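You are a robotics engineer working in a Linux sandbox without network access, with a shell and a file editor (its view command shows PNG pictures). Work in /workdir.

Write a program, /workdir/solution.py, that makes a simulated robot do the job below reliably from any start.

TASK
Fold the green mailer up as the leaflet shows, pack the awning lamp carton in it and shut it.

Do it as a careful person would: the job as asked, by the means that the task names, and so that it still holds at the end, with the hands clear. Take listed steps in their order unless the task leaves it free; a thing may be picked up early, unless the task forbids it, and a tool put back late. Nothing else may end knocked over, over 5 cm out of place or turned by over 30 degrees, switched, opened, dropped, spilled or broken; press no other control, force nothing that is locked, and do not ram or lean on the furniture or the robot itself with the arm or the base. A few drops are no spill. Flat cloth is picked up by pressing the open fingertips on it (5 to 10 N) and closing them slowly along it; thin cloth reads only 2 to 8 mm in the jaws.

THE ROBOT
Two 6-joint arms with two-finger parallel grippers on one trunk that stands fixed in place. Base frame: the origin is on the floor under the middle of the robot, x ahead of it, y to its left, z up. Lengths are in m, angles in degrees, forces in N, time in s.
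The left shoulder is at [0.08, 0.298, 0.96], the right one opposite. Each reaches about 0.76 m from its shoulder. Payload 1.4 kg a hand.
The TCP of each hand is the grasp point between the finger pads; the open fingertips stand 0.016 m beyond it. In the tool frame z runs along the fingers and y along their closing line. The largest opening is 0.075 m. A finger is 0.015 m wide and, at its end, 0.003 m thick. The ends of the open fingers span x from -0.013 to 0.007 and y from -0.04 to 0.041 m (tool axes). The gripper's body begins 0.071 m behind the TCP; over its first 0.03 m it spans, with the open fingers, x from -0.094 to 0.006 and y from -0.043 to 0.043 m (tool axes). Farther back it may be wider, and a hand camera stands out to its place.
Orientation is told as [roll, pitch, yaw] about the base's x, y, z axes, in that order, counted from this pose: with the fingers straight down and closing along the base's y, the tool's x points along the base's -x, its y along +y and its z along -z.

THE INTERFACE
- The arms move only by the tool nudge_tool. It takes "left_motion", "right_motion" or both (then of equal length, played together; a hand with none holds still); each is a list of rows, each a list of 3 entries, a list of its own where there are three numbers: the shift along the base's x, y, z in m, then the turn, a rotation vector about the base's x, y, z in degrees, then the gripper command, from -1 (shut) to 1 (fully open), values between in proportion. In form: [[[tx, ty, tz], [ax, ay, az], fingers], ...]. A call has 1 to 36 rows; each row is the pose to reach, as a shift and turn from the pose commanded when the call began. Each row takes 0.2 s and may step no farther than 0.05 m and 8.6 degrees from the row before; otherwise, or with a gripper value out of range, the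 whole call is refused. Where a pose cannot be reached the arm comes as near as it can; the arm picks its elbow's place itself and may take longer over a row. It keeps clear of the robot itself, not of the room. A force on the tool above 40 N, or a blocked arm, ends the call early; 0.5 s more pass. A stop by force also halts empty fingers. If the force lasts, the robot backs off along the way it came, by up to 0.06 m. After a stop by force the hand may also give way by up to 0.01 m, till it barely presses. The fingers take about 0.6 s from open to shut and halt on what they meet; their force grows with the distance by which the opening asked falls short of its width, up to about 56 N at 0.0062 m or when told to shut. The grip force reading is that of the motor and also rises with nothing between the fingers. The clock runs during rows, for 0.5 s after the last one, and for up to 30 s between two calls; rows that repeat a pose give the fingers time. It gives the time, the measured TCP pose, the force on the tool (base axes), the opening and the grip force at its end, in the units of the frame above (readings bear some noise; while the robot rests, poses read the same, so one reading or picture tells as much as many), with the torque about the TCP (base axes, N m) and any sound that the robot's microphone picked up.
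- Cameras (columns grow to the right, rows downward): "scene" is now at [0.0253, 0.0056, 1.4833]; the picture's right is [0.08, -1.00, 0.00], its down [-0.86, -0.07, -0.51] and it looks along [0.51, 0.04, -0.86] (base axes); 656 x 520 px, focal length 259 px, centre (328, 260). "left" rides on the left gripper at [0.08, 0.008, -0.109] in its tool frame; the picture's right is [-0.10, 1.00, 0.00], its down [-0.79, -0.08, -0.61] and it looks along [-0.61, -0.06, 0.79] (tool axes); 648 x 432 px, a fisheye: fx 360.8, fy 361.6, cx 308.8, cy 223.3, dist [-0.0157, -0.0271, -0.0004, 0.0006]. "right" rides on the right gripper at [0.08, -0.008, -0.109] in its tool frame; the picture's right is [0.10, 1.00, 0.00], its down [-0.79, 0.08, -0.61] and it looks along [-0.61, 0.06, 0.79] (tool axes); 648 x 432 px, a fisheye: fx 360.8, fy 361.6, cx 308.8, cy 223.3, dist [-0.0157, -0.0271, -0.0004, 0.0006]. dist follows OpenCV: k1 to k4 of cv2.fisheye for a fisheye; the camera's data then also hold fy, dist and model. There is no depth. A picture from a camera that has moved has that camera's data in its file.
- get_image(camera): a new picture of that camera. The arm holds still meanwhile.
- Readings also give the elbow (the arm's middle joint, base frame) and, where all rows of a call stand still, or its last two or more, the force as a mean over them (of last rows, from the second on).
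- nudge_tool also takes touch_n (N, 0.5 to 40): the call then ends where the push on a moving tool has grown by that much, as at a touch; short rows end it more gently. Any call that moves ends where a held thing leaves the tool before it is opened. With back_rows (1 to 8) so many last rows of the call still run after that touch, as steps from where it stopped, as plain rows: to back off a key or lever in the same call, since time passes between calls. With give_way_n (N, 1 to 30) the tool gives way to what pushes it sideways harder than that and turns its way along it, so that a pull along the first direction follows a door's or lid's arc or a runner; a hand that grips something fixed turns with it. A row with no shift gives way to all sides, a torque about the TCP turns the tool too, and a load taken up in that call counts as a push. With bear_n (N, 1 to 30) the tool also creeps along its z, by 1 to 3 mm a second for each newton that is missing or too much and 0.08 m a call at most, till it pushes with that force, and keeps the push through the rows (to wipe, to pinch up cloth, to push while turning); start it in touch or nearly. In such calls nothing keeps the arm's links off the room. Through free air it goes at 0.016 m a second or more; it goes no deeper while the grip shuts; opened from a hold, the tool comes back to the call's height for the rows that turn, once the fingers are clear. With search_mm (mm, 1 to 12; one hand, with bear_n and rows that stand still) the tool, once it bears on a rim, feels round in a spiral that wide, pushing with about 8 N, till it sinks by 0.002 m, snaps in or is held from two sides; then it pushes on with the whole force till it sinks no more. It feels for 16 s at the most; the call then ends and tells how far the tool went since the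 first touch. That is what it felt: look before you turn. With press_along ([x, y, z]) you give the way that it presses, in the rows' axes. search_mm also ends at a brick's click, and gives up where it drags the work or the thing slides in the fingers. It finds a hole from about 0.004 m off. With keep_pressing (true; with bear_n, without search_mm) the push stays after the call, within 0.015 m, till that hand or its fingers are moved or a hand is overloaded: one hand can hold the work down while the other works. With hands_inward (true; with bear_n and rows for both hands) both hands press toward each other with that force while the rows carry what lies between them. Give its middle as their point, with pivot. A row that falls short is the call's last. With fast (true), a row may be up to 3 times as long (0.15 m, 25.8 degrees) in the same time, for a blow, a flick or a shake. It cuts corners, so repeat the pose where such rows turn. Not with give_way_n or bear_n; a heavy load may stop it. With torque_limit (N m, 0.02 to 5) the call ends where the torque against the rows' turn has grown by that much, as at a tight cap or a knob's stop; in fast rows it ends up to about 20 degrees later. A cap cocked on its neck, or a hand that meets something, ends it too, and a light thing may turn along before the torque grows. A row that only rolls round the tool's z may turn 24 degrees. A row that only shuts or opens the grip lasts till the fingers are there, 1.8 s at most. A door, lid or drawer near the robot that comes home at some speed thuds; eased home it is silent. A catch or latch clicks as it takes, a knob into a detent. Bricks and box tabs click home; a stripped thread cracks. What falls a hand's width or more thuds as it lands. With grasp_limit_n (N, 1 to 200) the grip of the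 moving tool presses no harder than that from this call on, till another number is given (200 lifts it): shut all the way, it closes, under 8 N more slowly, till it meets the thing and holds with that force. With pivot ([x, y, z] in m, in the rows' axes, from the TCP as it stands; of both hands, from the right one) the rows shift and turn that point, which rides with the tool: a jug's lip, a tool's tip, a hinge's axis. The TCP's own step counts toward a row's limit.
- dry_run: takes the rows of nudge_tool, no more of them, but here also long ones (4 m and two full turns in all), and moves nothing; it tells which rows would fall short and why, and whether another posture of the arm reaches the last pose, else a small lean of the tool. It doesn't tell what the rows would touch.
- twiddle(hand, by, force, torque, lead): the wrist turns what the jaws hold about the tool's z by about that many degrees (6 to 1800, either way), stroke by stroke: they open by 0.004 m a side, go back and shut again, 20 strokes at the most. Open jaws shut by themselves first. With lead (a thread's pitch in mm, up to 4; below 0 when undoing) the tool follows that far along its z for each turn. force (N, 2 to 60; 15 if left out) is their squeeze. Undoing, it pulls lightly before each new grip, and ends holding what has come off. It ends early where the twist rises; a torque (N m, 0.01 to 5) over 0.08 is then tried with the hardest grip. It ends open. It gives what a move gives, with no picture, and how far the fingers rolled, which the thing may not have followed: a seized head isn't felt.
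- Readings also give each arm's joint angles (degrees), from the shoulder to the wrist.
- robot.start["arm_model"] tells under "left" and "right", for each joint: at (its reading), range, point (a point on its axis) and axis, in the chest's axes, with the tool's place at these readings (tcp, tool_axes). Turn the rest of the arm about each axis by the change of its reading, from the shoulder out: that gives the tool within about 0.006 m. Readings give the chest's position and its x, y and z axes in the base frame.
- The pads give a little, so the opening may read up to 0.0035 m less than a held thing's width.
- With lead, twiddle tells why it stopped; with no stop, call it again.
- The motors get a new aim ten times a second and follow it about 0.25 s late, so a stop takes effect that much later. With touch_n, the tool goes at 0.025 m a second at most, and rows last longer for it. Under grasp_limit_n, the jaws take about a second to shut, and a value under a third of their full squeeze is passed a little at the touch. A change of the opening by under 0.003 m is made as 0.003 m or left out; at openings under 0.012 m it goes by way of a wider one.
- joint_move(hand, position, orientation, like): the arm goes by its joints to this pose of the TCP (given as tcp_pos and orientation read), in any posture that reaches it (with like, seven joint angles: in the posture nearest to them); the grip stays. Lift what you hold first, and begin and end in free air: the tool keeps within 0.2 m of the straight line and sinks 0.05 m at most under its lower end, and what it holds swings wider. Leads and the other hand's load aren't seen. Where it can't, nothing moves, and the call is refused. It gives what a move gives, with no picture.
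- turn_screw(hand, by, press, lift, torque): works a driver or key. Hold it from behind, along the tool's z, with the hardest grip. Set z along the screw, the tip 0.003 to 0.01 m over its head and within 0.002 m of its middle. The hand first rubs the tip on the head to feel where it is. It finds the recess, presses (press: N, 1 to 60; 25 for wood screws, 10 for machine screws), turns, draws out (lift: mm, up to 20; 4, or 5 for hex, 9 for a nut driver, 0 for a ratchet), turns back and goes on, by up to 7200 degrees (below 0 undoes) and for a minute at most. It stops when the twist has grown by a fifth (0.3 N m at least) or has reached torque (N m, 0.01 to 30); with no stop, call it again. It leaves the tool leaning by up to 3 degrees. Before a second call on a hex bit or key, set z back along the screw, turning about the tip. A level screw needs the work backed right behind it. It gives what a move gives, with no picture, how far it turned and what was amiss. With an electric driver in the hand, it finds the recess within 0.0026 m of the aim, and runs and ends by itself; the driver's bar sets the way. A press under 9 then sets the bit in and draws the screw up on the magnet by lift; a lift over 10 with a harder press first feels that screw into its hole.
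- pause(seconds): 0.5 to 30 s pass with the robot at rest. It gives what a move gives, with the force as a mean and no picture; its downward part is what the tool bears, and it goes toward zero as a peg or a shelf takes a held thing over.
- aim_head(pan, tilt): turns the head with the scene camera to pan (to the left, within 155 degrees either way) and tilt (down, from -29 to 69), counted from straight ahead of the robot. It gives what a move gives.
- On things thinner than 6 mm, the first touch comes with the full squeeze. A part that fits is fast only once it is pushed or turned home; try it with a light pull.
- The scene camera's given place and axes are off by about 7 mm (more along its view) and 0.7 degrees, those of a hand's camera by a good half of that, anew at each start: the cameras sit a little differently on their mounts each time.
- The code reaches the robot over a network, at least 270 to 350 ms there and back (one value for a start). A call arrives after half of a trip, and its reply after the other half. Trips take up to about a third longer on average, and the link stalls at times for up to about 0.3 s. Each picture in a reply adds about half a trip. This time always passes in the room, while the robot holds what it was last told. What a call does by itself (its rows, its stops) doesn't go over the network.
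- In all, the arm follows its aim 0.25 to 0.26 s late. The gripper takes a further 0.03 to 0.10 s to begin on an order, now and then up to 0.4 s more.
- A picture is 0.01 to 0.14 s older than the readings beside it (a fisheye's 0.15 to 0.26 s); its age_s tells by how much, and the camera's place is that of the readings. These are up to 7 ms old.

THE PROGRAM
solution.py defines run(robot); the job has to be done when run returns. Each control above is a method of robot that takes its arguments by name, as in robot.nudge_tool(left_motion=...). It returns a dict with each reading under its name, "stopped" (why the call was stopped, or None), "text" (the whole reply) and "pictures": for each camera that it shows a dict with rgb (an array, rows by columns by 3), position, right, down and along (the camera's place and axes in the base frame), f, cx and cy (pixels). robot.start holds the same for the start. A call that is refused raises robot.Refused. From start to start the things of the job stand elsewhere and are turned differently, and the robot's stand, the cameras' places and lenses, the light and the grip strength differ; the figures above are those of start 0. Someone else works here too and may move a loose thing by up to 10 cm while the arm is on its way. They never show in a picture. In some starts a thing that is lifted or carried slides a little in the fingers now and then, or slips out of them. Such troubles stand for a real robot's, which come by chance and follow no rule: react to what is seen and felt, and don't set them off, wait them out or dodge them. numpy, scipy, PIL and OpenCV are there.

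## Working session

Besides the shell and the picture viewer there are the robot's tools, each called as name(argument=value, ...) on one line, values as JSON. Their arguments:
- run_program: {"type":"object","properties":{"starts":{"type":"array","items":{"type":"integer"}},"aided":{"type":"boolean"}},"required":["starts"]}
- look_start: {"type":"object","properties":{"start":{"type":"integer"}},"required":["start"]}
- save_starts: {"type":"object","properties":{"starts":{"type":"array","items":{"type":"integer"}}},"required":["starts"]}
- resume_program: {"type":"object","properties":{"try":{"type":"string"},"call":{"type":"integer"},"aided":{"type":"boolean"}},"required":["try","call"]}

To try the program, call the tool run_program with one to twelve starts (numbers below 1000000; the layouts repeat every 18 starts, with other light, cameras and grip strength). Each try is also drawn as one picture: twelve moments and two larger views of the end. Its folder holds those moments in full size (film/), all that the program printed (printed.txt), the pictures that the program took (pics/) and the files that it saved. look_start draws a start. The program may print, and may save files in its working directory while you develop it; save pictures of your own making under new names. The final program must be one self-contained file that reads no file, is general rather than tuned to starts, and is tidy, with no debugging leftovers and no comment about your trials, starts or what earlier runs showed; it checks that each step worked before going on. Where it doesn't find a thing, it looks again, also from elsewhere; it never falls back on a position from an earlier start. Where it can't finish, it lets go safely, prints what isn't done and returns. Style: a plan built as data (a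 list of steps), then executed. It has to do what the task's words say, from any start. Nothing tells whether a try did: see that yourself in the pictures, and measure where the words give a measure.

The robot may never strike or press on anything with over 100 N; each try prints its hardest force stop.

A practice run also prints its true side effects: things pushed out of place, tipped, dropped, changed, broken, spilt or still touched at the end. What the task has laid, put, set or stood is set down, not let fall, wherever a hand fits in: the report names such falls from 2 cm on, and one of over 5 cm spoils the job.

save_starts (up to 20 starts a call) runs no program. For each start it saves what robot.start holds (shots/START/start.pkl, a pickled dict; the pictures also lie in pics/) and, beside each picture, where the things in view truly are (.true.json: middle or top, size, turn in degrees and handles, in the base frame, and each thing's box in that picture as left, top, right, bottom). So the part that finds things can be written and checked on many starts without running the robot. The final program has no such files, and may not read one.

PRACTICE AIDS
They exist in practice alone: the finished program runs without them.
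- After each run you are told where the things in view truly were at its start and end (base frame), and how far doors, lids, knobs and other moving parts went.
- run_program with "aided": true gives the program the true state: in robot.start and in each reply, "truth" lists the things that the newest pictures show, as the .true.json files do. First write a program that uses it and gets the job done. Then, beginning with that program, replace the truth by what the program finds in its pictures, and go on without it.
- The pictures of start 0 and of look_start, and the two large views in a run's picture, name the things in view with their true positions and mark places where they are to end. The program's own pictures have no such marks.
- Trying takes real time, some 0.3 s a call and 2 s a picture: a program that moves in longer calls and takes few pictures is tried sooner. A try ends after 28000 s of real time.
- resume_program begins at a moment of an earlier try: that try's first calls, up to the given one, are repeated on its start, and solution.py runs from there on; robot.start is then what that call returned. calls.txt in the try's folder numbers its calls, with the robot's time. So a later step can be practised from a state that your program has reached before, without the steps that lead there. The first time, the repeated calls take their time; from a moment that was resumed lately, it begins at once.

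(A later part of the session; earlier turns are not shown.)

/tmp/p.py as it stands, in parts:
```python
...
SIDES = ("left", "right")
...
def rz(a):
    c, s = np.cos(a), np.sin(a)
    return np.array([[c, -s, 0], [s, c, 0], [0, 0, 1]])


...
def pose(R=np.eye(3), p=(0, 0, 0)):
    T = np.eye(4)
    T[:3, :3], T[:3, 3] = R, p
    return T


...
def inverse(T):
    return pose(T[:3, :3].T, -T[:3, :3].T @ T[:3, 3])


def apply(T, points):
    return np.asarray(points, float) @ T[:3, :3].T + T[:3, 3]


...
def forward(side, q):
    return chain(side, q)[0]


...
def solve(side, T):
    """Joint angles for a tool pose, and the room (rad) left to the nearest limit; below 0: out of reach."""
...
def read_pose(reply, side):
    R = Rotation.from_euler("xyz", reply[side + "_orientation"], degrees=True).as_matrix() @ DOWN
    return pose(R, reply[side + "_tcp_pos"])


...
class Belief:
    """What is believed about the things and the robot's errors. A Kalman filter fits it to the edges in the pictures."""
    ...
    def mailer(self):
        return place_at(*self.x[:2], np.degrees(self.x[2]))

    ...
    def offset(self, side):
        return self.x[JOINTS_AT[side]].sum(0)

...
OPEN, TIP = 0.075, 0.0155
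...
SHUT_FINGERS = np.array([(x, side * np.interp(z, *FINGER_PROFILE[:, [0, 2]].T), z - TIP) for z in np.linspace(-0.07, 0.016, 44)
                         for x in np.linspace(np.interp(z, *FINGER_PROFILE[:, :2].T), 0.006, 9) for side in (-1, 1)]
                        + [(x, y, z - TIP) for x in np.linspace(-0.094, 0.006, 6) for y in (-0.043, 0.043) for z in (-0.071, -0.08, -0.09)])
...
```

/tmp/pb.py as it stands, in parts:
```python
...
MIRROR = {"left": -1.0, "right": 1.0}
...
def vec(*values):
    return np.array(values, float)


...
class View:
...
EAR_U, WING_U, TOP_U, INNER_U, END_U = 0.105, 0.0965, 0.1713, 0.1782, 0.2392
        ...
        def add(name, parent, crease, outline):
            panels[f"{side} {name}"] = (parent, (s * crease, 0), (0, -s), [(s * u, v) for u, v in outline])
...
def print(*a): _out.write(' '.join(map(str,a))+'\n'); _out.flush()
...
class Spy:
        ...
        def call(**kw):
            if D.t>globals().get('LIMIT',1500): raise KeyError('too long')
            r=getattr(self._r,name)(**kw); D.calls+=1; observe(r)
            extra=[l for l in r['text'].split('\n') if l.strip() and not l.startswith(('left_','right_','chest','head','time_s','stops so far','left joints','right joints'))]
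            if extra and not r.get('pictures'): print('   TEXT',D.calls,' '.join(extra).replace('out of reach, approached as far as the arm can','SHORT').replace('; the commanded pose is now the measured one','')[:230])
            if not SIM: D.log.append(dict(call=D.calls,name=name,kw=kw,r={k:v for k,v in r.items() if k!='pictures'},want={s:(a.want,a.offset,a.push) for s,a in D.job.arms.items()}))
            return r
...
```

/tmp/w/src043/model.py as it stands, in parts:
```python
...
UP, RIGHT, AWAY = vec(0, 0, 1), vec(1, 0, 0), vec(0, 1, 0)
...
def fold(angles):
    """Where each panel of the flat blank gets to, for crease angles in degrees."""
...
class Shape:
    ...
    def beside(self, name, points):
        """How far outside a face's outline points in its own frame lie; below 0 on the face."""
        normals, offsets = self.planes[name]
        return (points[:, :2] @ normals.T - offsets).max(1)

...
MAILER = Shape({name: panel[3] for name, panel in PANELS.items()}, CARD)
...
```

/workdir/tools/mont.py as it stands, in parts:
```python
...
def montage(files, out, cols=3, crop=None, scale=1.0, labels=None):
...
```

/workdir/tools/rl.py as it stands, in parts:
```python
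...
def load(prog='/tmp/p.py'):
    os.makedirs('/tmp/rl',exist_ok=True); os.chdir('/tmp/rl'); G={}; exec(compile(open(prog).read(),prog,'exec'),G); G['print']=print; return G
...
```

```bash
cd /workdir; cat > /tmp/w/ts.py <<'E'
import sys,pickle,numpy as np
# usage: ts.py RUN a b names... : truth angles per call
L=pickle.load(open(f'/workdir/runs/{sys.argv[1]}/log.pkl','rb'))['log']; a,b=map(int,sys.argv[2:4])
N={'front':'front wall','back':'back wall','lid':'lid','flap':'tuck flap'}
for s in('left','right'): N.update({s[0].upper()+k:s+' '+v for k,v in dict(FE='front ear',BE='back ear',O='outer wall',T='wall top',I='inner wall',W='lid wing').items()})
for e in L:
    if a<=e['call']<=b:
        t={x['name'][13:]:x for x in e['r'].get('truth') or []}
        if e['name']=='get_image' and e['kw']['camera']!='scene': continue
        print(e['call'],e['name'][:5],''.join(k[0] for k in e['kw'] if 'motion' in k),' '.join(f"{n}={t[N[n]]['now']:.1f}" for n in sys.argv[4:] if N[n] in t), (lambda m: f"tilt {m['tilt']} z{m['centre'][2]*1e3-741:.0f}" if m else '')(t.get('')), *[f"{s[0]}F{np.round(e['r'][s+'_wrist_force']).astype(int).tolist()}" for s in('left','right') if s+'_wrist_force' in e['r']])
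E
python3 /tmp/w/ts.py 043_start137 284 296 front back LFE RFE LBE RBE LO RO RT RI; for s in 126 129 130 131 134 135 136 138 141 143; do echo $s $(grep -m1 -A9 "== set_front" runs/043_start$s/log.txt | grep -E "upright|back set|look" | sed -E 's/\[[0-9]+\] [0-9]+s @[-0-9,]+//; s/l\[[-0-9,]+\]w[0-9]+//; s/\[[0-9,]+\] box.*carton[^ ]+//' | tr -s ' ' | tr '\n' '|' | cut -c1-260); done; ls runs/043_start137/pics | sed -n '150,200p' | tr '\n' ' '
```

```text
284 nudge l front=78.6 back=37.4 LFE=91.0 RFE=91.2 LBE=89.0 RBE=90.1 LO=45.9 RO=44.8 RT=1.3 RI=15.5 tilt 0 z1 lF[0, -1, 2] rF[-1, 0, 7]
285 nudge l front=78.5 back=37.3 LFE=90.9 RFE=91.1 LBE=89.5 RBE=90.1 LO=45.6 RO=44.7 RT=1.3 RI=15.5 tilt 0 z0 lF[-2, 0, 2] rF[0, 0, 6]
286 nudge l front=79.0 back=88.5 LFE=90.9 RFE=91.1 LBE=86.7 RBE=90.1 LO=45.6 RO=44.7 RT=1.3 RI=15.5 tilt 1 z1 lF[4, 1, 17] rF[0, -1, 6]
287 nudge r front=80.3 back=87.8 LFE=90.9 RFE=91.1 LBE=86.6 RBE=90.1 LO=45.6 RO=44.7 RT=1.3 RI=15.5 tilt 0 z0 lF[5, 1, 11] rF[-8, -7, 5]
288 nudge r front=81.0 back=87.8 LFE=90.9 RFE=91.1 LBE=86.6 RBE=90.1 LO=45.6 RO=44.7 RT=1.3 RI=15.5 tilt 0 z0 lF[7, 1, 10] rF[-11, -10, 3]
289 nudge r front=81.0 back=87.8 LFE=91.0 RFE=91.1 LBE=86.6 RBE=90.1 LO=45.6 RO=44.7 RT=1.3 RI=15.5 tilt 0 z1 lF[2, 2, 15] rF[-1, -1, 0]
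290 nudge r front=81.0 back=87.7 LFE=91.0 RFE=91.1 LBE=86.7 LO=45.6 RO=44.7 RT=1.3 RI=15.5 tilt 0 z1 lF[4, 1, 13] rF[-4, 0, 1]
291 get_i  front=81.0 back=87.7 LFE=91.0 RFE=91.1 LBE=86.7 LO=45.6 RO=44.7 RT=1.3 RI=15.5 tilt 0 z1
293 nudge r back=87.7 LFE=91.1 RFE=91.7 LBE=86.7 RBE=93.8 LO=45.6 RO=90.5 RT=42.9 RI=36.9 tilt 0 z1 lF[2, 2, 14] rF[-4, -8, 4]
294 nudge r front=81.0 LFE=91.0 RFE=94.2 LBE=86.7 RBE=93.7 LO=45.6 RO=90.5 RT=63.7 RI=62.2 tilt 0 z1 lF[2, 1, 14] rF[-4, -7, 4]
295 nudge r back=87.6 LFE=91.0 RFE=89.7 LBE=86.7 RBE=90.2 LO=45.6 RO=89.5 RT=53.7 RI=111.5 tilt 0 z1 lF[4, 2, 12] rF[-1, -1, 10]
296 nudge r back=87.6 LFE=91.0 RFE=90.0 LBE=86.7 RBE=89.9 LO=45.6 RO=90.5 RT=56.8 RI=122.6 tilt 0 z1 lF[3, 1, 12] rF[-2, -3, 6]
126 upright 9.6 r[65,-55,43]w2 front=88| look 277 r | back set 90.6 88.2 r[259,-5,89]w72 | look 280 r |
129 upright 9.6 r[47,-67,41]w2 front=87| look 336 r front:83/88 |
130 upright 9.9 r[52,-69,43]w3 front=88| look 275 r LFE:95/91 LO:46/40 | back set 90.1 88.2 r[242,-2,93]w73 | look 278 r LFE:95/91 |
131 upright 8.4 r[38,-67,44]w3 front=87| look 287 r LBE:93/87 front:74/87 RI:18/13 | back set 90.6 88.3 r[247,-11,91]w73 | look 290 r LBE:94/88 front:81/87 RI:17/13 |
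134 upright 8.2 r[48,-62,46]w3 front=88| look 291 r RI:19/13 | back set 90.9 87.9 r[255,-18,91]w73 back=88| look 294 r RI:18/13 |
135 upright 7.6 r[32,-79,45]w2 front=87| upright 1.2 r[32,-78,45]w2 | look 278 r | back set 90.7 87.9 r[245,-22,93]w72 back=87| look 281 r |
136 upright 9.6 r[35,-66,44]w3 front=88| look 324 r LBE:94/87 LO:46/42 | back set 91.0 88.5 r[245,-3,93]w74 LO=42| look 327 r LBE:94/88 |
138 upright 7.6 r[29,-59,50]w2 front=86| upright 1.3 r[29,-58,50]w2 | look 328 r LBE:94/89 front:75/87 RI:20/14 | back set 85.1 87.9 tilt(1, 0) r[240,-1,95]w73 | look 331 r LBE:94/89 front:75/88 RI:20/14 | back set 84.9 89.2 tilt(1, 2) r[242,-2,90]w73 front=90| l
141 upright 9.2 r[46,-82,40]w3 front=89| look 303 r RFE:82/87 | back set 90.3 87.9 r[235,-26,92]w75 | look 306 r RFE:82/87 |
143 upright 9.6 r[47,-65,43]w3 front=88| look 306 r LO:40/15 LI:9/13 LBE:88/80 RI:20/15 |
199_scene.png 200_left.json 200_left.png 202_scene.json 202_scene.png 203_left.json 203_left.png 206_scene.json 206_scene.png 207_right.json 207_right.png 211_scene.json 211_scene.png 212_left.json 212_left.png 239_scene.json 239_scene.png 240_right.json 240_right.png 243_scene.json 243_scene.png 244_left.json 244_left.png 248_scene.json 248_scene.png 249_left.json 249_left.png 252_scene.json 252_scene.png 253_right.json 253_right.png 261_scene.json 261_scene.png 262_right.json 262_right.png 264_scene.json 264_scene.png 265_right.json 265_right.png 270_scene.json 270_scene.png 271_right.json 271_right.png 277_scene.json 277_scene.png 278_right.json 278_right.png 282_scene.json 282_scene.png 283_right.json 283_right.png 
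```

```bash
cd /workdir; grep -h "stands (90" runs/043_start*/log.txt | sed -E 's/np.float64//' | cut -c1-130; ls runs/043_start137/pics | grep png | awk -F_ '$1>300 && $1<350' | tr '\n' ' '; grep -n "get_image" runs/043_start137/calls.txt | awk 'NR>=70 && NR<=100' | cut -c1-80 | tr '\n' ';'; cat tools/mont.py
```

```text
  stands (90, 88, 40) [274] 576s @417,191,-86 l[-85,46,28]w2 r[63,-63,42]w2 back=90 LBE=88
  stands (90, 88, 40) [333] 670s @430,161,-86 tilt(1, 0) l[-112,31,19]w2 r[46,-74,41]w2 back=88
  stands (90, 88, 44) [272] 560s @419,164,-89 l[-108,24,30]w2 r[51,-77,43]w3 LO=42 back=90
  stands (90, 88, 36) [284] 563s @440,184,-93 l[-101,38,35]w2 r[37,-74,44]w3 back=90
  stands (90, 88, 36) [288] 615s @416,231,-81 l[-91,48,28]w2 r[46,-70,46]w3 back=91
  stands (90, 88, 44) [274] 545s @429,169,-87 l[-107,23,18]w2 r[31,-86,45]w2 back=90
  stands (90, 88, 40) [321] 663s @434,219,-89 l[-109,30,27]w2 r[34,-74,44]w3 back=90
  stands (90, 88, 44) [286] 571s @402,180,-87 tilt(1, 0) l[-98,51,24]w2 r[54,-60,41]w2 back=88
  stands (90, 80, 48) [350] 719s @397,187,-88 l[-106,47,23]w2 r[41,-59,41]w2 LO=16 LBE=79 back=89
  stands (90, 80, 48) [418] 864s @392,207,-90 l[-107,48,24]w2 r[39,-61,47]w2 LO=13 back=90
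  stands (90, 88, 36) [324] 666s @416,210,-95 tilt(1, 2) l[-113,46,32]w2 r[29,-64,50]w2 back=85
  stands (90, 88, 44) [387] 797s @400,222,-98 l[-113,40,26]w2 r[48,-64,40]w2 back=89
  stands (90, 80, 48) [452] 947s @388,230,-102 l[-119,44,24]w2 r[30,-64,46]w3 LO=13 LBE=80 back=90 RBE=87
  stands (90, 88, 44) [300] 606s @437,157,-88 l[-113,14,20]w2 r[45,-89,41]w3 LBE=87 back=90
  stands (90, 80, 40) [303] 633s @419,162,-94 l[-115,31,24]w2 r[46,-73,43]w3 LO=16 back=89 LBE=79
304_scene.png 305_left.png 307_scene.png 308_left.png 316_scene.png 317_right.png 333_scene.png 334_right.png 336_scene.png 337_right.png 174:174 334.4 s get_image;175:175 334.9 s get_image;177:177 336.8 s get_image;178:178 337.3 s get_image;180:180 340.3 s get_image;181:181 340.8 s get_image;184:184 350.4 s get_image;185:185 350.9 s get_image;189:189 359.8 s get_image;190:190 360.2 s get_image;214:214 429.0 s get_image;215:215 429.5 s get_image;218:218 441.1 s get_image;219:219 441.6 s get_image;223:223 447.5 s get_image;224:224 448.0 s get_image;227:227 453.5 s get_image;228:228 453.9 s get_image;236:236 471.2 s get_image;237:237 471.7 s get_image;239:239 476.5 s get_image;240:240 477.0 s get_image;245:245 490.8 s get_image;246:246 491.3 s get_image;252:252 507.0 s get_image;253:253 507.4 s get_image;257:257 513.6 s get_image;258:258 514.1 s get_image;261:261 518.6 s get_image;262:262 519.1 s get_image;269:269 534.6 s get_image;import sys, numpy as np
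from PIL import Image, ImageDraw
def montage(files, out, cols=3, crop=None, scale=1.0, labels=None):
    ims=[]
    for i,f in enumerate(files):
        im=Image.open(f).convert('RGB') if isinstance(f,str) else Image.fromarray(f)
        if crop: im=im.crop(crop)
        if scale!=1: im=im.resize((int(im.width*scale),int(im.height*scale)),Image.LANCZOS)
        d=ImageDraw.Draw(im); t=labels[i] if labels else (f if isinstance(f,str) else str(i))
        t and d.rectangle((0,0,6*len(t)+4,12),fill=(0,0,0)); d.text((2,0),t,fill=(255,255,0))
        ims.append(im)
    w=max(i.width for i in ims); h=max(i.height for i in ims)
    rows=(len(ims)+cols-1)//cols
    M=Image.new('RGB',(w*cols,h*rows))
    for k,im in enumerate(ims): M.paste(im,((k%cols)*w,(k//cols)*h))
    M.save(out)
```

```bash
cd /workdir; ls runs/043_start137/pics | grep png | sort -n | awk -F_ '$1>340 && $1<385' | tr '\n' ' '; sed -n '281,293p' runs/043_start137/calls.txt | tr '\n' ';'; cat > /tmp/w/pic.py <<'E'
import sys,glob,os,re
sys.path.insert(0,'/workdir/tools'); from mont import montage
# usage: pic.py RUN scale call... : pictures of get_image calls (call numbers as in calls.txt)
d=f'/workdir/runs/{sys.argv[1]}'; calls=[int(l.split()[0]) for l in open(d+'/calls.txt') if 'get_image' in l]
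files=sorted((f for f in glob.glob(d+'/pics/*.png') if not os.path.basename(f).startswith('000')),key=lambda f:int(os.path.basename(f).split('_')[0]))
assert len(files)==len(calls),(len(files),len(calls))
m=dict(zip(calls,files)); sel=[int(c) for c in sys.argv[3:]]
from PIL import Image; import numpy as np
def load(c):
    im=Image.open(m[c]).convert('RGB')
    if 'scene' in m[c]: im=im.crop((110,90,434,306)).resize((648,432),Image.LANCZOS) if not os.environ.get('R') else im.crop((230,90,554,306)).resize((648,432),Image.LANCZOS)
    return np.array(im)
montage([load(c) for c in sel],'/workdir/out/m.png',cols=min(2,len(sel)),scale=float(sys.argv[2]),labels=[f'{c} {os.path.basename(m[c])}' for c in sel])
E
python3 /tmp/w/pic.py 043_start137 1 291 292
```

```text
352_scene.png 353_right.png 356_scene.png 359_scene.png 360_left.png 361_right.png 364_scene.png 365_right.png 369_scene.png 370_right.png 373_scene.png 374_left.png 381_scene.png 382_right.png 384_scene.png 281 560.4 s nudge_tool;282 560.7 s get_image;283 561.2 s get_image;284 564.2 s nudge_tool;285 565.8 s nudge_tool;286 570.9 s nudge_tool;287 572.3 s nudge_tool;288 573.3 s nudge_tool;289 575.5 s nudge_tool;290 582.8 s nudge_tool;291 583.1 s get_image;292 583.5 s get_image;293 589.9 s nudge_tool;
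```

View /workdir/out/m.png

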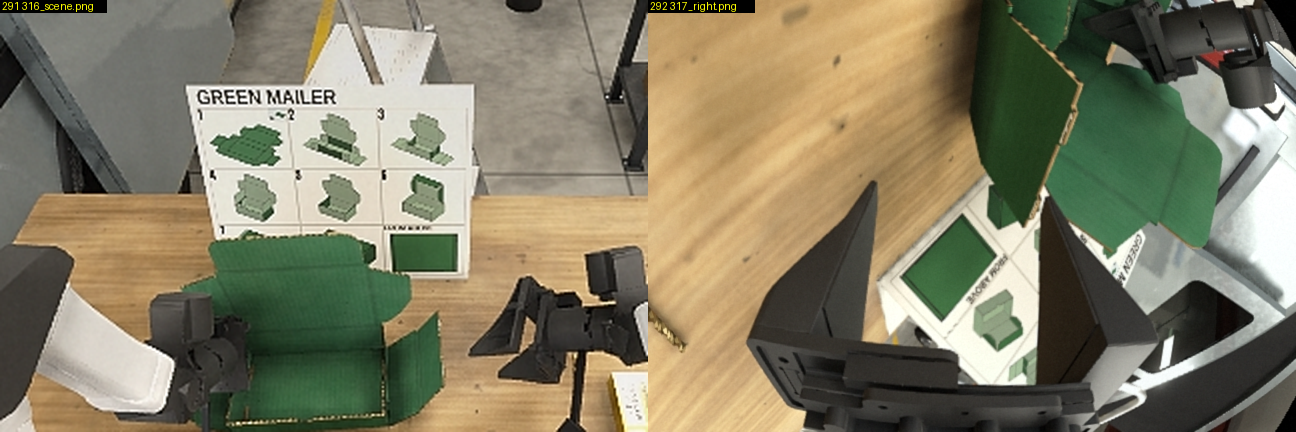

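```bash
cd /workdir; cat > /tmp/w/lib.py <<'E'
import sys,os,pickle,numpy as np
os.chdir('/tmp/w')
src=open('/tmp/p.py').read().split('# ---- development wrapper')[0]; exec(src); trace=lambda *a:None
np.set_printoptions(precision=1,suppress=True,linewidth=170)
NAMES={'front wall':'front','back wall':'back','lid':'lid','tuck flap':'flap'}
for _s in SIDES: NAMES.update({_s+' front ear':_s+' front ear',_s+' back ear':_s+' back ear',_s+' outer wall':_s+' outer',_s+' wall top':_s+' top',_s+' inner wall':_s+' inner',_s+' lid wing':_s+' wing'})
class Run:
    def __init__(s,name):
        s.P=pickle.load(open(f'/workdir/runs/{name}/log.pkl','rb')); s.log={e['call']:e for e in s.P['log']}; s.text=open(f'/workdir/runs/{name}/log.txt').read()
    def truth(s,call):
        ang={};box=carton=None
        for c in range(1,call+1):
            for t in s.log[c]['r'].get('truth') or []:
                n=t['name'][13:]
                if t['name']=='green mailer': box=pose(rz(np.radians(t['yaw'])),[*t['centre'][:2],0.74])
                elif n in NAMES: ang[NAMES[n]]=t['now']
                elif 'carton' in t['name']: carton=pose(rz(np.radians(t['yaw'])),t['centre'])
        return box,ang,carton
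    def look(s,call): return [l for l in s.P['looks'] if l['call']<=call][-1]
    def belief(s,call):
        b=Belief(); vars(b).update(pickle.loads(s.look(call)['after'])['belief']); return b
    def hand(s,call,side):
        "measured hand pose in the true box frame, gauge removed by the last look"
        c=call
        while side+'_opening' not in s.log[c]['r']: c-=1
        l=s.look(call); b=s.belief(call); G=l['box']@inverse(b.mailer())
        q=solve(side,read_pose(s.log[c]['r'],side))[0]+b.offset(side)
        return inverse(s.truth(call)[0])@G@forward(side,q),s.log[c]['r'][side+'_opening']
    def calls(s,pat): return [int(x) for x in re.findall(pat+r'.*?\[(\d+)\] \d+s',s.text)]
E
cat > /tmp/w/a.py <<'E'
exec(open('/tmp/w/lib.py').read())
for n in (126,129,130,131,134,135,136,137,138,141,143):
    r=Run(f'043_start{n}')
    for c in r.calls('  upright')[:1]:
        T,w=r.hand(c,'left'); box,ang,_=r.truth(c); pts=apply(T,SHUT_FINGERS+TIP*UP); out=[]
        for f in (79,82,85,88):
            M=fold({**ang,'front':f})['left front ear']; P=apply(inverse(M),pts); near=np.abs(P[:,2])<0.03
            d=MAILER.beside('left front ear',P); out.append(d.min()*1e3)
        print(n,c,apply(T,TIP*UP)*1e3,'z',T[:3,2]*10,'x',T[:3,0]*10,np.array(out),ang['front'])
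E
python3 /tmp/w/a.py; sed -n 1,60p src/model.py | cut -c1-190
```

```text
126 275 [-103.3   29.4   28.2] z [ 0.4  7.7 -6.3] x [-0.4 -6.3 -7.8] [-1.3 -1.1 -0.6  0.1] 87.7
129 334 [-103.5   36.5   18.8] z [ 0.4  7.6 -6.4] x [-0.5 -6.4 -7.6] [-3.1 -2.7 -2.3 -1.7] 87.2
130 273 [-105.7   30.5   29.4] z [ 0.3  7.3 -6.9] x [-0.3 -6.9 -7.3] [3.1 3.3 3.7 4.2] 87.7
131 285 [-107.1   34.    34.6] z [ 0.4  8.4 -5.5] x [-0.3 -5.5 -8.4] [0.5 1.2 1.9 3.2] 87.1
134 289 [-110.1   33.8   28. ] z [ 0.1  8.2 -5.7] x [-0.4 -5.7 -8.2] [-3.2 -2.7 -1.9 -0.8] 87.6
135 275 [-108.    37.    18.4] z [ 0.3  7.1 -7. ] x [-0.4 -7.  -7.1] [0.9 0.9 1.2 1.6] 86.9
136 322 [-107.2   29.8   26.6] z [ 0.3  7.7 -6.3] x [-0.3 -6.3 -7.7] [-2.4 -2.  -1.5 -0.8] 88.2
137 287 [-103.2   38.    23.9] z [ 0.4  7.1 -7. ] x [-0.5 -7.  -7.2] [4.6 4.6 4.8 5.4] 80.3
138 325 [-111.2   35.6   30.3] z [ 0.1  8.3 -5.6] x [-0.1 -5.6 -8.3] [-0.8 -0.1  0.7  1.7] 86.2
141 301 [-108.1   29.8   19.7] z [ 0.3  7.1 -7. ] x [-0.5 -7.  -7.1] [-2.7 -2.5 -2.2 -1.8] 89.1
143 304 [-111.1   32.2   24.3] z [ 1.4  7.6 -6.4] x [-1.2 -6.3 -7.7] [-3.6 -3.  -2.4 -1.7] 88.2


# The mailer's frame: origin on the table under the middle of its floor, u to the right, v toward the lid, z up.
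UP, RIGHT, AWAY = vec(0, 0, 1), vec(1, 0, 0), vec(0, 1, 0)
TABLE, CARD = 0.74, 0.003
HALF_U, HALF_V, WALL = 0.1083, 0.0665, 0.063
EAR_U, WING_U, TOP_U, INNER_U, END_U = 0.105, 0.0965, 0.1713, 0.1782, 0.2392
LID_V, FLAP_V, END_V = 0.1294, 0.2591, 0.3153


def both_halves(points):
    return points + [(-u, v) for u, v in points[::-1]]


def make_panels():
    """name: (parent, point on the crease, direction of the crease, outline in the flat blank)"""
    panels = {
        "floor": (None, (0, 0), (1, 0), both_halves([(HALF_U, -HALF_V), (HALF_U, HALF_V)])),
        "front": ("floor", (0, -HALF_V), (-1, 0), both_halves(
            [(0.003, -0.119), (0.008, -0.1225), (0.0108, -LID_V), (EAR_U, -LID_V), (EAR_U, -HALF_V)])),
        "back": ("floor", (0, HALF_V), (1, 0), both_halves([(EAR_U, HALF_V), (EAR_U, LID_V)])),
        "lid": ("back", (0, LID_V), (1, 0), both_halves([(WING_U, LID_V), (WING_U, FLAP_V)])),
        "flap": ("lid", (0, FLAP_V), (1, 0), both_halves(
            [(0.0925, FLAP_V), (0.0918, 0.299), (0.0888, 0.3065), (0.083, 0.3122), (0.075, END_V)])),
    }
    ear = [(EAR_U, 0.0695), (0.162, 0.0695), (0.1674, 0.0745), (0.1674, 0.1118), (0.145, 0.1243), (EAR_U, 0.1272)]
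    wing = [(WING_U, 0.133), (0.106, 0.1343), (0.1175, 0.1408), (0.131, 0.155), (0.141, 0.170), (0.1507, 0.188),
            (0.1507, 0.233), (WING_U, 0.2527)]
    for side, s in MIRROR.items():
        def add(name, parent, crease, outline):
            panels[f"{side} {name}"] = (parent, (s * crease, 0), (0, -s), [(s * u, v) for u, v in outline])
        add("front ear", "front", EAR_U, [(u, -v) for u, v in ear])
        add("back ear", "back", EAR_U, ear)
        add("outer", "floor", HALF_U, [(HALF_U, -HALF_V), (TOP_U, -HALF_V), (TOP_U, HALF_V), (HALF_U, HALF_V)])
        add("top", f"{side} outer", TOP_U, [(TOP_U, -0.0635), (INNER_U, -0.0635), (INNER_U, 0.0635), (TOP_U, 0.0635)])
        add("inner", f"{side} top", INNER_U, [(INNER_U, -0.0632), (END_U, -0.0602), (END_U, 0.0602), (INNER_U, 0.0632)])
        add("wing", "lid", WING_U, wing)
    return panels


PANELS = make_panels()


def fold(angles):
    """Where each panel of the flat blank gets to, for crease angles in degrees."""
    placed = {"floor": np.eye(4)}
    for name, (parent, point, axis, _) in PANELS.items():
        if parent:
            R, pivot = turn(vec(*axis, 0) * np.radians(angles.get(name, 0.0))), vec(*point, CARD / 2)
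            placed[name] = placed[parent] @ pose(R, pivot - R @ pivot)
    return placed


def crease(name, angles={}):
    """A panel's crease in the mailer's frame: a point on it, and its direction."""
    parent, point, axis, _ = PANELS[name]
    M = fold(angles)[parent]
    return apply(M, vec(*point, CARD / 2)), M[:3, :3] @ vec(*axis, 0)
```

```bash
cd /workdir; f() { sed -E 's/ [0-9]+s @[-0-9,]+//; s/box\[.*carton[^ ]+//; s/ \[[0-9]+,[0-9,]+\] / /' | cut -c1-150; }; sed -n '/\[352\] 723s.*/,$p' runs/043_start137/log.txt | grep -v -E "seat [1-4]|option|travel|^== (stand_by|set_front|stand_back|hold_front)" | sed -n '3,24p' | f; echo ---141; sed -n '/STAGE 8/,/STAGE 9/p' runs/043_start141/log.txt | grep -v -E "seat [1-4]|option|travel" | tail -n +9 | f
```

```text
    look 353 r  LO:19/15 LBE:92/79 LI:4/14 RT:38/30 RI:56/66 
  back set 90.2 87.9 [356] l[-106,49,25]w2 r[183,2,90]w74 LO=26
    look 356 r  LBE:99/79 LI:5/14 RT:39/30 RI:56/66 
  over [359] l[-105,49,25]w2 r[89,3,64]w57 RO=90 RBE=90
  half [360] l[-105,48,25]w2 r[96,7,39]w42 RO=85 RT=43 RI=95
  squeezed [361] l[-105,48,25]w2 r[111,9,23]w8 RO=90 RT=58 RI=122
  seat 0 [362] l[-104,49,25]w2 r[109,5,23]w8 
   TEXT 369 stopped in row 11 (right hand): the held thing left the tool
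lock_wall: the right hand was stopped
    look 371 r  LBE:99/81 LI:6/14 RBE:80/89 RT:16/35 RI:68/80 
== lock_wall r [373]  RO=76 RT=35 RI=80
    look 374 r  LFE:95/91 LBE:97/81 LI:8/14 RBE:76/89 RT:22/33 RI:84/72 
  back set 86.6 88.4 [377] l[-104,47,24]w2 r[145,1,96]w60 LO=24 RO=50 RI=72
    look 377 r  LFE:95/91 LBE:96/81 LI:9/14 RBE:76/89 RT:23/33 RI:83/72 
  over [380] l[-103,47,23]w2 r[89,4,66]w57 RO=90 RT=33
  half [381] l[-103,48,24]w2 r[96,5,39]w42 LBE=82 RO=85 RT=42 RI=94
  squeezed [382] l[-103,48,23]w2 r[110,5,20]w8 RO=90 RT=58 RI=122
  seat 0 [383] l[-103,48,23]w2 r[109,5,21]w8 
  seat 5 [390] l[-103,47,23]w2 r[110,3,15]w8 
lock_wall: the right tabs have not clicked
    look 392 r  LFE:95/91 LBE:95/83 LI:10/14 RFE:78/89 RBE:71/89 RT:14/35 RI:68/77 
roll the far side wall in: lock_wall has not worked
---141
== lock_wall r [302]  
    look 303 r  RFE:82/87 
  back set 90.3 87.9 [306] l[-113,15,22]w2 r[235,-26,92]w75 
    look 306 r  RFE:82/87 
  over [309] l[-112,16,22]w2 r[76,-19,74]w59 RO=90 RFE=90 RT=30 RI=44
  half [310] l[-112,16,22]w2 r[80,-19,46]w43 RT=63 RI=62
  squeezed [311] l[-112,16,22]w2 r[92,-19,25]w22 RT=87 RI=77
  hard [312] l[-111,16,22]w2 r[98,-19,25]w8 RT=70 RI=110
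  seat 0 [313] l[-111,16,22]w2 r[98,-19,24]w10 RT=76 RI=104
  seat 5 [320] l[-112,17,22]w2 r[98,-26,9]w9 
lock_wall: the right tabs have not clicked
    look 322 r  RO:70/90 RBE:83/90 RFE:82/90 RT:44/77 RI:85/102 
== lock_wall r [324]  
    look 325 r  RBE:83/90 RT:42/77 
  back set 86.4 88.7 [328] l[-113,14,20]w2 r[136,-23,87]w44 
    look 328 r  RT:39/77 
  over [331] l[-116,16,20]w2 r[96,-40,32]w29 LO=32
  half [332] l[-117,15,20]w2 r[84,-31,37]w36 LBE=84
  squeezed [333] l[-117,15,20]w2 r[97,-34,15]w10 
  seat 0 [334] l[-115,14,20]w2 r[98,-33,16]w9 back=90
   TEXT 335 heard: click, click
    look 336 r  RT:90/79 RI:90/101 
== unpinch l [338]  
  let go [339] l[-113,-17,94]w30 r[99,-34,16]w9 
STAGE 9 roll the near side wall in
```

```bash
cd /workdir; f() { sed -E 's/ [0-9]+s @[-0-9,]+//; s/box\[.*carton[^ ]+//; s/ \[[0-9]+,[0-9,]+\] / /' | cut -c1-170; }; sed -n '/STAGE 5/,/STAGE 7/p' runs/043_start138/log.txt | grep -v -E "stage 148|option|travel|look.* $|^== (stand_by)" | head -42 | f; echo ...; sed -n '/STAGE 8/,$p' runs/043_start138/log.txt | grep -v -E "seat [1-4]|option|travel|^== (stand_by|set_front|stand_back|hold_front)" | head -34 | f
```

```text
STAGE 5 raise the front wall
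== raise_front r [180]  LT=1 LI=14
  rocked [190] tilt(11, 12) l[-51,169,56]w0 r[0,-132,49]w0 
  under [191] tilt(10, 12) l[-47,167,56]w0 r[-3,-111,4]w0 back=39
  holds [196] l[-12,34,2]w0 r[-4,-109,4]w0 front=22
  started [197] l[-12,35,2]w0 r[-5,-92,31]w0 front=47
  stage 78 short 1 gain 1.0 [198] l[-12,35,2]w0 r[-6,-69,46]w0 front=73
  stage 113 short 9 gain 1.02 [199] l[-12,35,2]w0 r[-2,-56,33]w0 front=85
  stage 113 short 7 gain 1.31 [200] l[-12,35,2]w0 r[-2,-55,32]w0 
   TEXT 212 right hand SHORT: row 10 (row 10: the arm would meet the other arm; short by 0.012 m and 0.0 degrees)
raise_front: the right hand was stopped
STAGE 6 fold the far front ear in
== fold_front_ear r [216]  
  started [221] l[-12,34,2]w0 r[142,-71,39]w0 front=89 RFE=-2
  stage 63 short 17 gain 1.0 [222] l[-12,34,2]w0 r[144,-48,41]w0 front=102 RFE=13
  stage 63 short 17 gain 1.26 [223] l[-12,34,2]w0 r[144,-48,41]w0 
  stage 63 short 17 gain 1.53 [224] l[-12,34,2]w0 r[144,-48,41]w0 
  stage 98 short 30 gain 1.79 [225] tilt(1, 2) l[-12,34,3]w0 r[141,-46,42]w0 front=111 RO=-4 RT=3
  stage 98 short 29 gain 2.11 [226] tilt(1, 2) l[-11,34,3]w0 r[142,-46,42]w0 
  stage 98 short 29 gain 2.44 [227] tilt(1, 2) l[-11,34,3]w0 r[141,-45,42]w0 
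  stage 133 short -24 gain 2.76 [228] l[-11,34,2]w0 r[61,-44,48]w0 front=115 RO=0 RFE=1
  stage 168 short -26 gain 2.4 [229] l[-11,34,2]w0 r[47,-66,46]w0 front=100
== fold_front_ear r [232]  front=87
  started [236] l[-11,34,2]w0 r[146,-58,39]w0 front=93 RFE=10
  stage 63 short 19 gain 1.0 [237] l[-11,34,2]w0 r[146,-48,40]w0 front=102 RFE=14
  stage 63 short 19 gain 1.26 [238] l[-11,34,2]w0 r[146,-48,40]w0 
  stage 63 short 19 gain 1.53 [239] l[-11,34,2]w0 r[146,-48,40]w0 
  stage 98 short 32 gain 1.79 [240] tilt(1, 2) l[-11,34,3]w0 r[144,-47,41]w0 front=109 RO=-3
  stage 98 short 31 gain 2.11 [241] tilt(1, 2) l[-11,34,3]w0 r[144,-47,41]w0 
  stage 98 short 31 gain 2.44 [242] tilt(1, 2) l[-11,34,3]w0 r[144,-47,41]w0 
  stage 133 short 25 gain 2.76 [243] l[-12,34,2]w0 r[144,-53,43]w0 front=104
  stage 168 short -28 gain 2.8 [244] l[-11,34,1]w0 r[108,-74,46]w0 front=96 RO=0 RFE=1
fold the far front ear in: fold_front_ear has not worked
  RECOVER [247] l[-11,34,2]w0 r[140,-18,130]w0 front=87
== hold_front l [255]  
  pinched [261] l[-53,-59,40]w2 LFE=-5
  holds [262] l[-56,-62,39]w2 front=80
== fold_front_ear r [264]  
  started [269] l[-53,-66,40]w2 r[145,-68,39]w0 RFE=12
  stage 63 short -3 gain 1.0 [270] l[-53,-66,40]w2 r[131,-42,47]w0 RFE=59
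  stage 98 short -7 gain 0.94 [271] l[-52,-66,40]w2 r[103,-25,49]w0 RFE=103
  stage 133 short -1 gain 0.75 [272] l[-52,-66,40]w2 r[73,-28,46]w0 RFE=134
...
STAGE 8 roll the far side wall in
    look 319 l  front:75/80 RFE:94/86 RI:23/14 
  pinched [323] l[-108,78,46]w2 r[29,-64,50]w2 
  stands (90, 88, 36) [324] tilt(1, 2) l[-113,46,32]w2 r[29,-64,50]w2 back=85
  upright 7.6 [325] l[-113,48,30]w2 r[29,-59,50]w2 front=86
  upright 1.3 [326] l[-113,48,30]w2 r[29,-58,50]w2 
  let go [327] l[-113,48,30]w2 r[50,-58,128]w30 
== lock_wall r [327]  
    look 328 r  LBE:94/89 front:75/87 RI:20/14 
  back set 85.1 87.9 [331] tilt(1, 0) l[-113,48,31]w2 r[240,-1,95]w73 
    look 331 r  LBE:94/89 front:75/88 RI:20/14 
  back set 84.9 89.2 [334] tilt(1, 2) l[-112,49,33]w2 r[242,-2,90]w73 front=90
    look 334 r  LBE:93/89 LFE:95/91 front:75/90 RI:19/14 
  back set 83.8 89.0 [337] tilt(5, 8) l[-112,47,41]w2 r[241,-2,90]w73 back=82
    look 337 r  LBE:93/89 LFE:99/91 front:75/90 RI:20/14 
  over [340] tilt(6, 8) l[-110,46,43]w2 r[82,14,82]w58 LBE=93 RO=90 RFE=94 RT=35 RI=36
  half [341] tilt(6, 8) l[-110,46,43]w2 r[85,16,57]w46 RBE=94 RT=65 RI=53
  squeezed [342] tilt(6, 8) l[-110,45,43]w2 r[100,16,44]w16 RBE=90 RFE=90 RT=54 RI=113
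  hard [343] tilt(6, 8) l[-110,44,43]w2 r[103,16,45]w8 RI=123
  seat 0 [344] tilt(6, 8) l[-110,44,43]w2 r[103,17,39]w10 RT=57
  seat 5 [351] tilt(7, 8) l[-110,45,43]w2 r[100,15,23]w11 
lock_wall: the right tabs have not clicked
    look 353 r  LFE:103/91 RO:71/78 RFE:71/88 RT:18/35 RI:64/79 
== lock_wall r [355] tilt(8, 8)  RO=78 RT=35 RI=79
    look 356 r  LBE:97/92 LFE:107/91 RO:43/51 RBE:107/88 RFE:64/86 RT:23/33 RI:64/72 
   TEXT 359 stopped in row 2 (left hand): the force on the tool passed its limit at 56 N (the readings are from after the stop)
lock_wall: the left hand was stopped
   TEXT 360 stopped in row 4 (left hand): the force on the tool passed its limit at 49 N (the readings are from after the stop)
    look 361 r  LBE:97/92 LFE:107/90 LI:10/15 front:77/87 RFE:63/86 RT:25/33 RI:81/72 
roll the far side wall in: lock_wall has not worked
  RECOVER [363] tilt(6, 6) l[-110,48,45]w2 RO=51 RFE=86 RI=72
    look 365   back:49/37 LFE:95/88 front:82/87 lid:-18/-1 RFE:67/86 RT:25/31 RI:80/70 
    look 368 lr  RBE:95/88 RFE:111/86 RT:24/31 RI:77/70 
    look 373 r  RFE:111/86 RT:24/31 RI:77/70 
```

```bash
cd /workdir; cat > /tmp/w/a.py <<'E'
exec(open('/tmp/w/lib.py').read())
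for n in (126,129,130,131,134,135,136,137,138,141,143):
    r=Run(f'043_start{n}')
    for side,c0 in re.findall(r'== lock_wall (\w) \[(\d+)\]',r.text)[:2]:
        side={'l':'left','r':'right'}[side]; c0=int(c0); ov=[c for c in r.calls('  over') if c>c0][:1]
        if not ov or (n in(137,138) and side=='right' and c0>330 or n==137 and c0>300): continue
        out=''
        for c in range(ov[0],ov[0]+6):
            e=r.log[c]
            if e['name']!='nudge_tool': break
            T,w=r.hand(c,side); a=r.truth(c)[1]
            out+=f" | z{apply(T,TIP*UP)[2]*1e3:.0f} w{w*1e3:.0f} {a[side+' outer']:.0f}/{a[side+' top']:.0f}/{a[side+' inner']:.0f}"
            if 'click' in str(e['r'].get('heard')): out+=' CLICK'+str(str(e['r']['heard']).count('click')); break
        print(n,side[0],f"f{a['front']:.0f} b{a['back']:.0f}",out)
    print('    pressed',[tuple(round(r.truth(c)[1][s+' top']) for s in SIDES) for c in r.calls('  pressed')], 'end',tuple(round(r.truth(len(r.log))[1][s+' top']) for s in SIDES))
E
python3 /tmp/w/a.py
```

```text
126 r f88 b88  | z76 w58 90/30/40 | z47 w43 89/62/62 | z31 w19 90/85/79 | z32 w13 90/72/101 | z33 w9 90/73/107 | z31 w9 90/76/104
126 l f89 b89  | z63 w59 90/46/37 | z36 w42 88/98/37 | z21 w23 89/94/69 | z21 w8 90/71/109 | z20 w9 90/79/101 | z19 w9 90/80/101 CLICK2
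    pressed [(95, 79), (94, 83)] end (94, 84)
129 r f88 b88  | z73 w58 90/42/35 | z42 w43 88/96/34 | z29 w23 89/96/65 | z30 w18 90/80/86 | z30 w8 90/75/105 | z25 w10 90/81/100 CLICK2
129 l f88 b88  | z57 w59 90/60/31 | z32 w43 89/98/39 | z15 w24 89/92/71 | z16 w8 90/71/109 | z14 w10 90/80/101 CLICK2
    pressed [(89, 80), (89, 80)] end (89, 81)
130 r f88 b88  | z71 w57 90/42/35 | z45 w42 90/92/34 | z33 w22 90/98/61 | z34 w18 90/84/81 | z35 w8 90/73/108 | z30 w10 90/81/99 CLICK2
130 l f87 b87  | z65 w59 90/52/32 | z38 w42 90/99/33 | z25 w24 90/98/62 | z25 w17 90/76/92 | z26 w8 90/69/111 | z25 w9 90/72/109
    pressed [(85, 81), (85, 81)] end (85, 81)
131 r f88 b88  | z77 w58 90/36/32 | z46 w43 90/89/31 | z24 w23 89/97/64 | z25 w9 90/73/107 | z24 w10 90/80/101 CLICK2
131 l f88 b88  | z64 w60 90/52/29 | z36 w45 90/99/28 | z24 w23 89/98/64 | z24 w18 90/82/86 | z24 w8 90/74/106 | z23 w9 90/80/100
    pressed [(89, 80), (90, 89)] end (89, 89)
134 r f88 b87  | z79 w58 90/35/34 | z48 w45 90/86/33 | z26 w24 90/98/63 | z27 w8 90/71/109 | z22 w9 90/80/100 CLICK2
134 l f88 b88  | z61 w60 90/48/36 | z36 w42 90/92/36 | z21 w23 90/93/69 | z21 w8 90/72/108 | z20 w10 90/79/101 | z19 w10 90/80/101 CLICK2
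    pressed [(95, 80), (94, 86)] end (93, 86)
135 r f88 b87  | z74 w58 90/38/34 | z46 w43 90/87/34 | z31 w22 90/98/62 | z32 w18 90/86/78 | z33 w9 90/70/110 | z32 w10 90/80/101 CLICK2
135 l f88 b88  | z63 w60 90/52/34 | z38 w43 90/96/33 | z24 w24 90/98/63 | z24 w18 90/79/89 | z25 w8 90/70/110 | z23 w10 90/80/101 CLICK2
    pressed [(95, 79), (94, 91)] end (94, 91)
136 r f88 b87  | z80 w60 90/35/35 | z49 w42 88/88/36 | z33 w22 90/98/61 | z33 w19 90/85/80 | z35 w9 90/70/110 | z34 w9 90/72/108
136 l f89 b89  | z63 w60 90/45/38 | z34 w42 88/94/39 | z21 w23 89/94/69 | z21 w8 90/70/110 | z20 w10 90/78/102 | z20 w10 90/80/101 CLICK2
    pressed [(95, 80), (94, 81)] end (93, 82)
137 r f83 b88  | z73 w58 90/43/37 | z50 w42 90/64/62 | z38 w18 90/54/112 | z38 w8 90/57/123 | z36 w10 90/59/120 | z30 w10 90/60/120
    pressed [] end (1, 32)
138 r f90 b83  | z82 w58 90/35/36 | z57 w46 90/65/53 | z44 w16 90/54/113 | z45 w8 90/56/123 | z39 w10 90/57/120 | z34 w10 90/58/120
    pressed [] end (1, 40)
141 r f89 b87  | z74 w59 90/30/44 | z46 w43 90/63/62 | z25 w22 90/87/77 | z25 w8 90/70/110 | z24 w10 90/76/104 | z21 w10 90/77/103
141 r f89 b90  | z32 w29 90/78/101 | z37 w36 90/78/101 | z15 w10 90/79/101 | z16 w9 90/79/101 | z15 w9 90/80/101 CLICK2
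    pressed [(91, 78), (91, 80)] end (91, 80)
143 r f88 b88  | z76 w58 90/40/36 | z46 w43 90/92/37 | z32 w22 90/94/68 | z32 w18 90/78/89 | z33 w9 90/74/106 | z30 w10 90/80/101 CLICK2
143 l f88 b88  | z65 w58 90/50/32 | z37 w43 90/98/32 | z21 w24 90/95/66 | z21 w9 90/72/108 | z20 w10 90/80/100 CLICK2
    pressed [(95, 80), (94, 86)] end (93, 86)
```

```bash
cd /workdir; cat > /tmp/w/a.py <<'E'
exec(open('/tmp/w/lib.py').read())
import glob
for n in [f'043_start{n}' for n in (126,129,130,131,134,135,136,137,138,141,143)]+[f'042_start{n}' for n in (0,1,2,4,5,6,7,10,13,15)]:
    r=Run(n); seen=set()
    for side,c0 in re.findall(r'== lock_wall (\w) \[(\d+)\]',r.text):
        side={'l':'left','r':'right'}[side]; c0=int(c0); ov=[c for c in r.calls('  over') if c>c0][:1]
        if not ov or side in seen: continue
        seen.add(side); out=''; s=MIRROR[side]
        for c in range(ov[0],ov[0]+3):
            if r.log[c]['name']!='nudge_tool': break
            T,w=r.hand(c,side); a=r.truth(c)[1]; tip=apply(T,vec(0,-np.sign(T[0,1]*s)*w/2,TIP)); P=apply(inverse(fold(a)[side+' inner']),tip)
            out+=f" | d{(P[0]*s-INNER_U)*1e3:.0f} n{P[2]*1e3:.0f} {a[side+' top']:.0f}/{a[side+' inner']:.0f}"
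        print(n[:3],n[9:],side[0],f"f{a['front']:.0f} b{a['back']:.0f}",out)
E
python3 /tmp/w/a.py
```

```text
043 126 r f88 b88  | d51 n-2 30/40 | d41 n-4 62/62 | d35 n-0 85/79
043 126 l f88 b88  | d43 n-3 46/37 | d42 n-3 98/37 | d46 n-0 94/69
043 129 r f88 b88  | d51 n-6 42/35 | d43 n-8 96/34 | d38 n-4 96/65
043 129 l f88 b88  | d42 n-4 60/31 | d46 n-5 98/39 | d52 n-1 92/71
043 130 r f88 b88  | d46 n-5 42/35 | d38 n-6 92/34 | d33 n-1 98/61
043 130 l f88 b88  | d47 n-6 52/32 | d43 n-7 99/33 | d43 n-4 98/62
043 131 r f87 b88  | d50 n-2 36/32 | d39 n-3 89/31 | d43 n-1 97/64
043 131 l f88 b88  | d46 n-1 52/29 | d44 n-1 99/28 | d42 n2 98/64
043 134 r f88 b88  | d55 n-3 35/34 | d43 n-7 86/33 | d43 n-5 98/63
043 134 l f88 b87  | d46 n-1 48/36 | d43 n-1 92/36 | d46 n1 93/69
043 135 r f88 b87  | d51 n-2 38/34 | d40 n-4 87/34 | d36 n-2 98/62
043 135 l f88 b87  | d47 n-4 52/34 | d43 n-5 96/33 | d44 n-2 98/63
043 136 r f88 b88  | d54 n-5 35/35 | d39 n-8 88/36 | d35 n-4 98/61
043 136 l f88 b87  | d48 n-2 45/38 | d46 n-4 94/39 | d46 n-1 94/69
043 137 r f81 b88  | d50 n-8 43/37 | d39 n-9 64/62 | d33 n-5 54/112
043 138 r f90 b82  | d47 n-11 35/36 | d34 n-8 65/53 | d25 n1 54/113
043 141 r f89 b87  | d52 n-3 30/44 | d42 n-5 63/62 | d42 n-2 87/77
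043 141 l f89 b90  | d42 n-8 54/33 | d40 n-8 99/32 | d40 n-3 98/62
043 143 r f88 b90  | d51 n-9 40/36 | d40 n-11 92/37 | d36 n-5 94/68
043 143 l f88 b88  | d45 n-4 50/32 | d43 n-4 98/32 | d46 n-1 95/66
042 0 r f92 b87  | d54 n-5 30/41 | d41 n-6 73/51 | d28 n-4 95/67
042 0 l f85 b87  | d46 n-3 49/33 | d42 n-3 92/39 | d48 n-1 90/73
042 1 l f84 b85  | d46 n-7 51/31 | d38 n-6 92/34 | d35 n-1 90/75
042 1 r f85 b85  | d44 n-6 51/33 | d40 n-4 89/40 | d42 n-1 85/79
042 2 r f91 b86  | d50 n-5 41/35 | d39 n-7 93/34 | d37 n-2 93/69
042 2 l f91 b86  | d44 n-5 52/31 | d39 n-4 98/31 | d43 n0 95/66
042 5 r f84 b87  | d57 n-7 37/35 | d43 n-10 90/36 | d48 n-7 95/67
042 5 l f85 b87  | d40 n-1 47/33 | d42 n-1 91/40 | d46 n2 93/70
042 10 r f89 b83  | d53 n-6 36/35 | d41 n-8 70/57 | d38 n-3 69/111
042 15 r f91 b85  | d53 n-5 36/36 | d42 n-7 71/53 | d57 n-3 68/112
```

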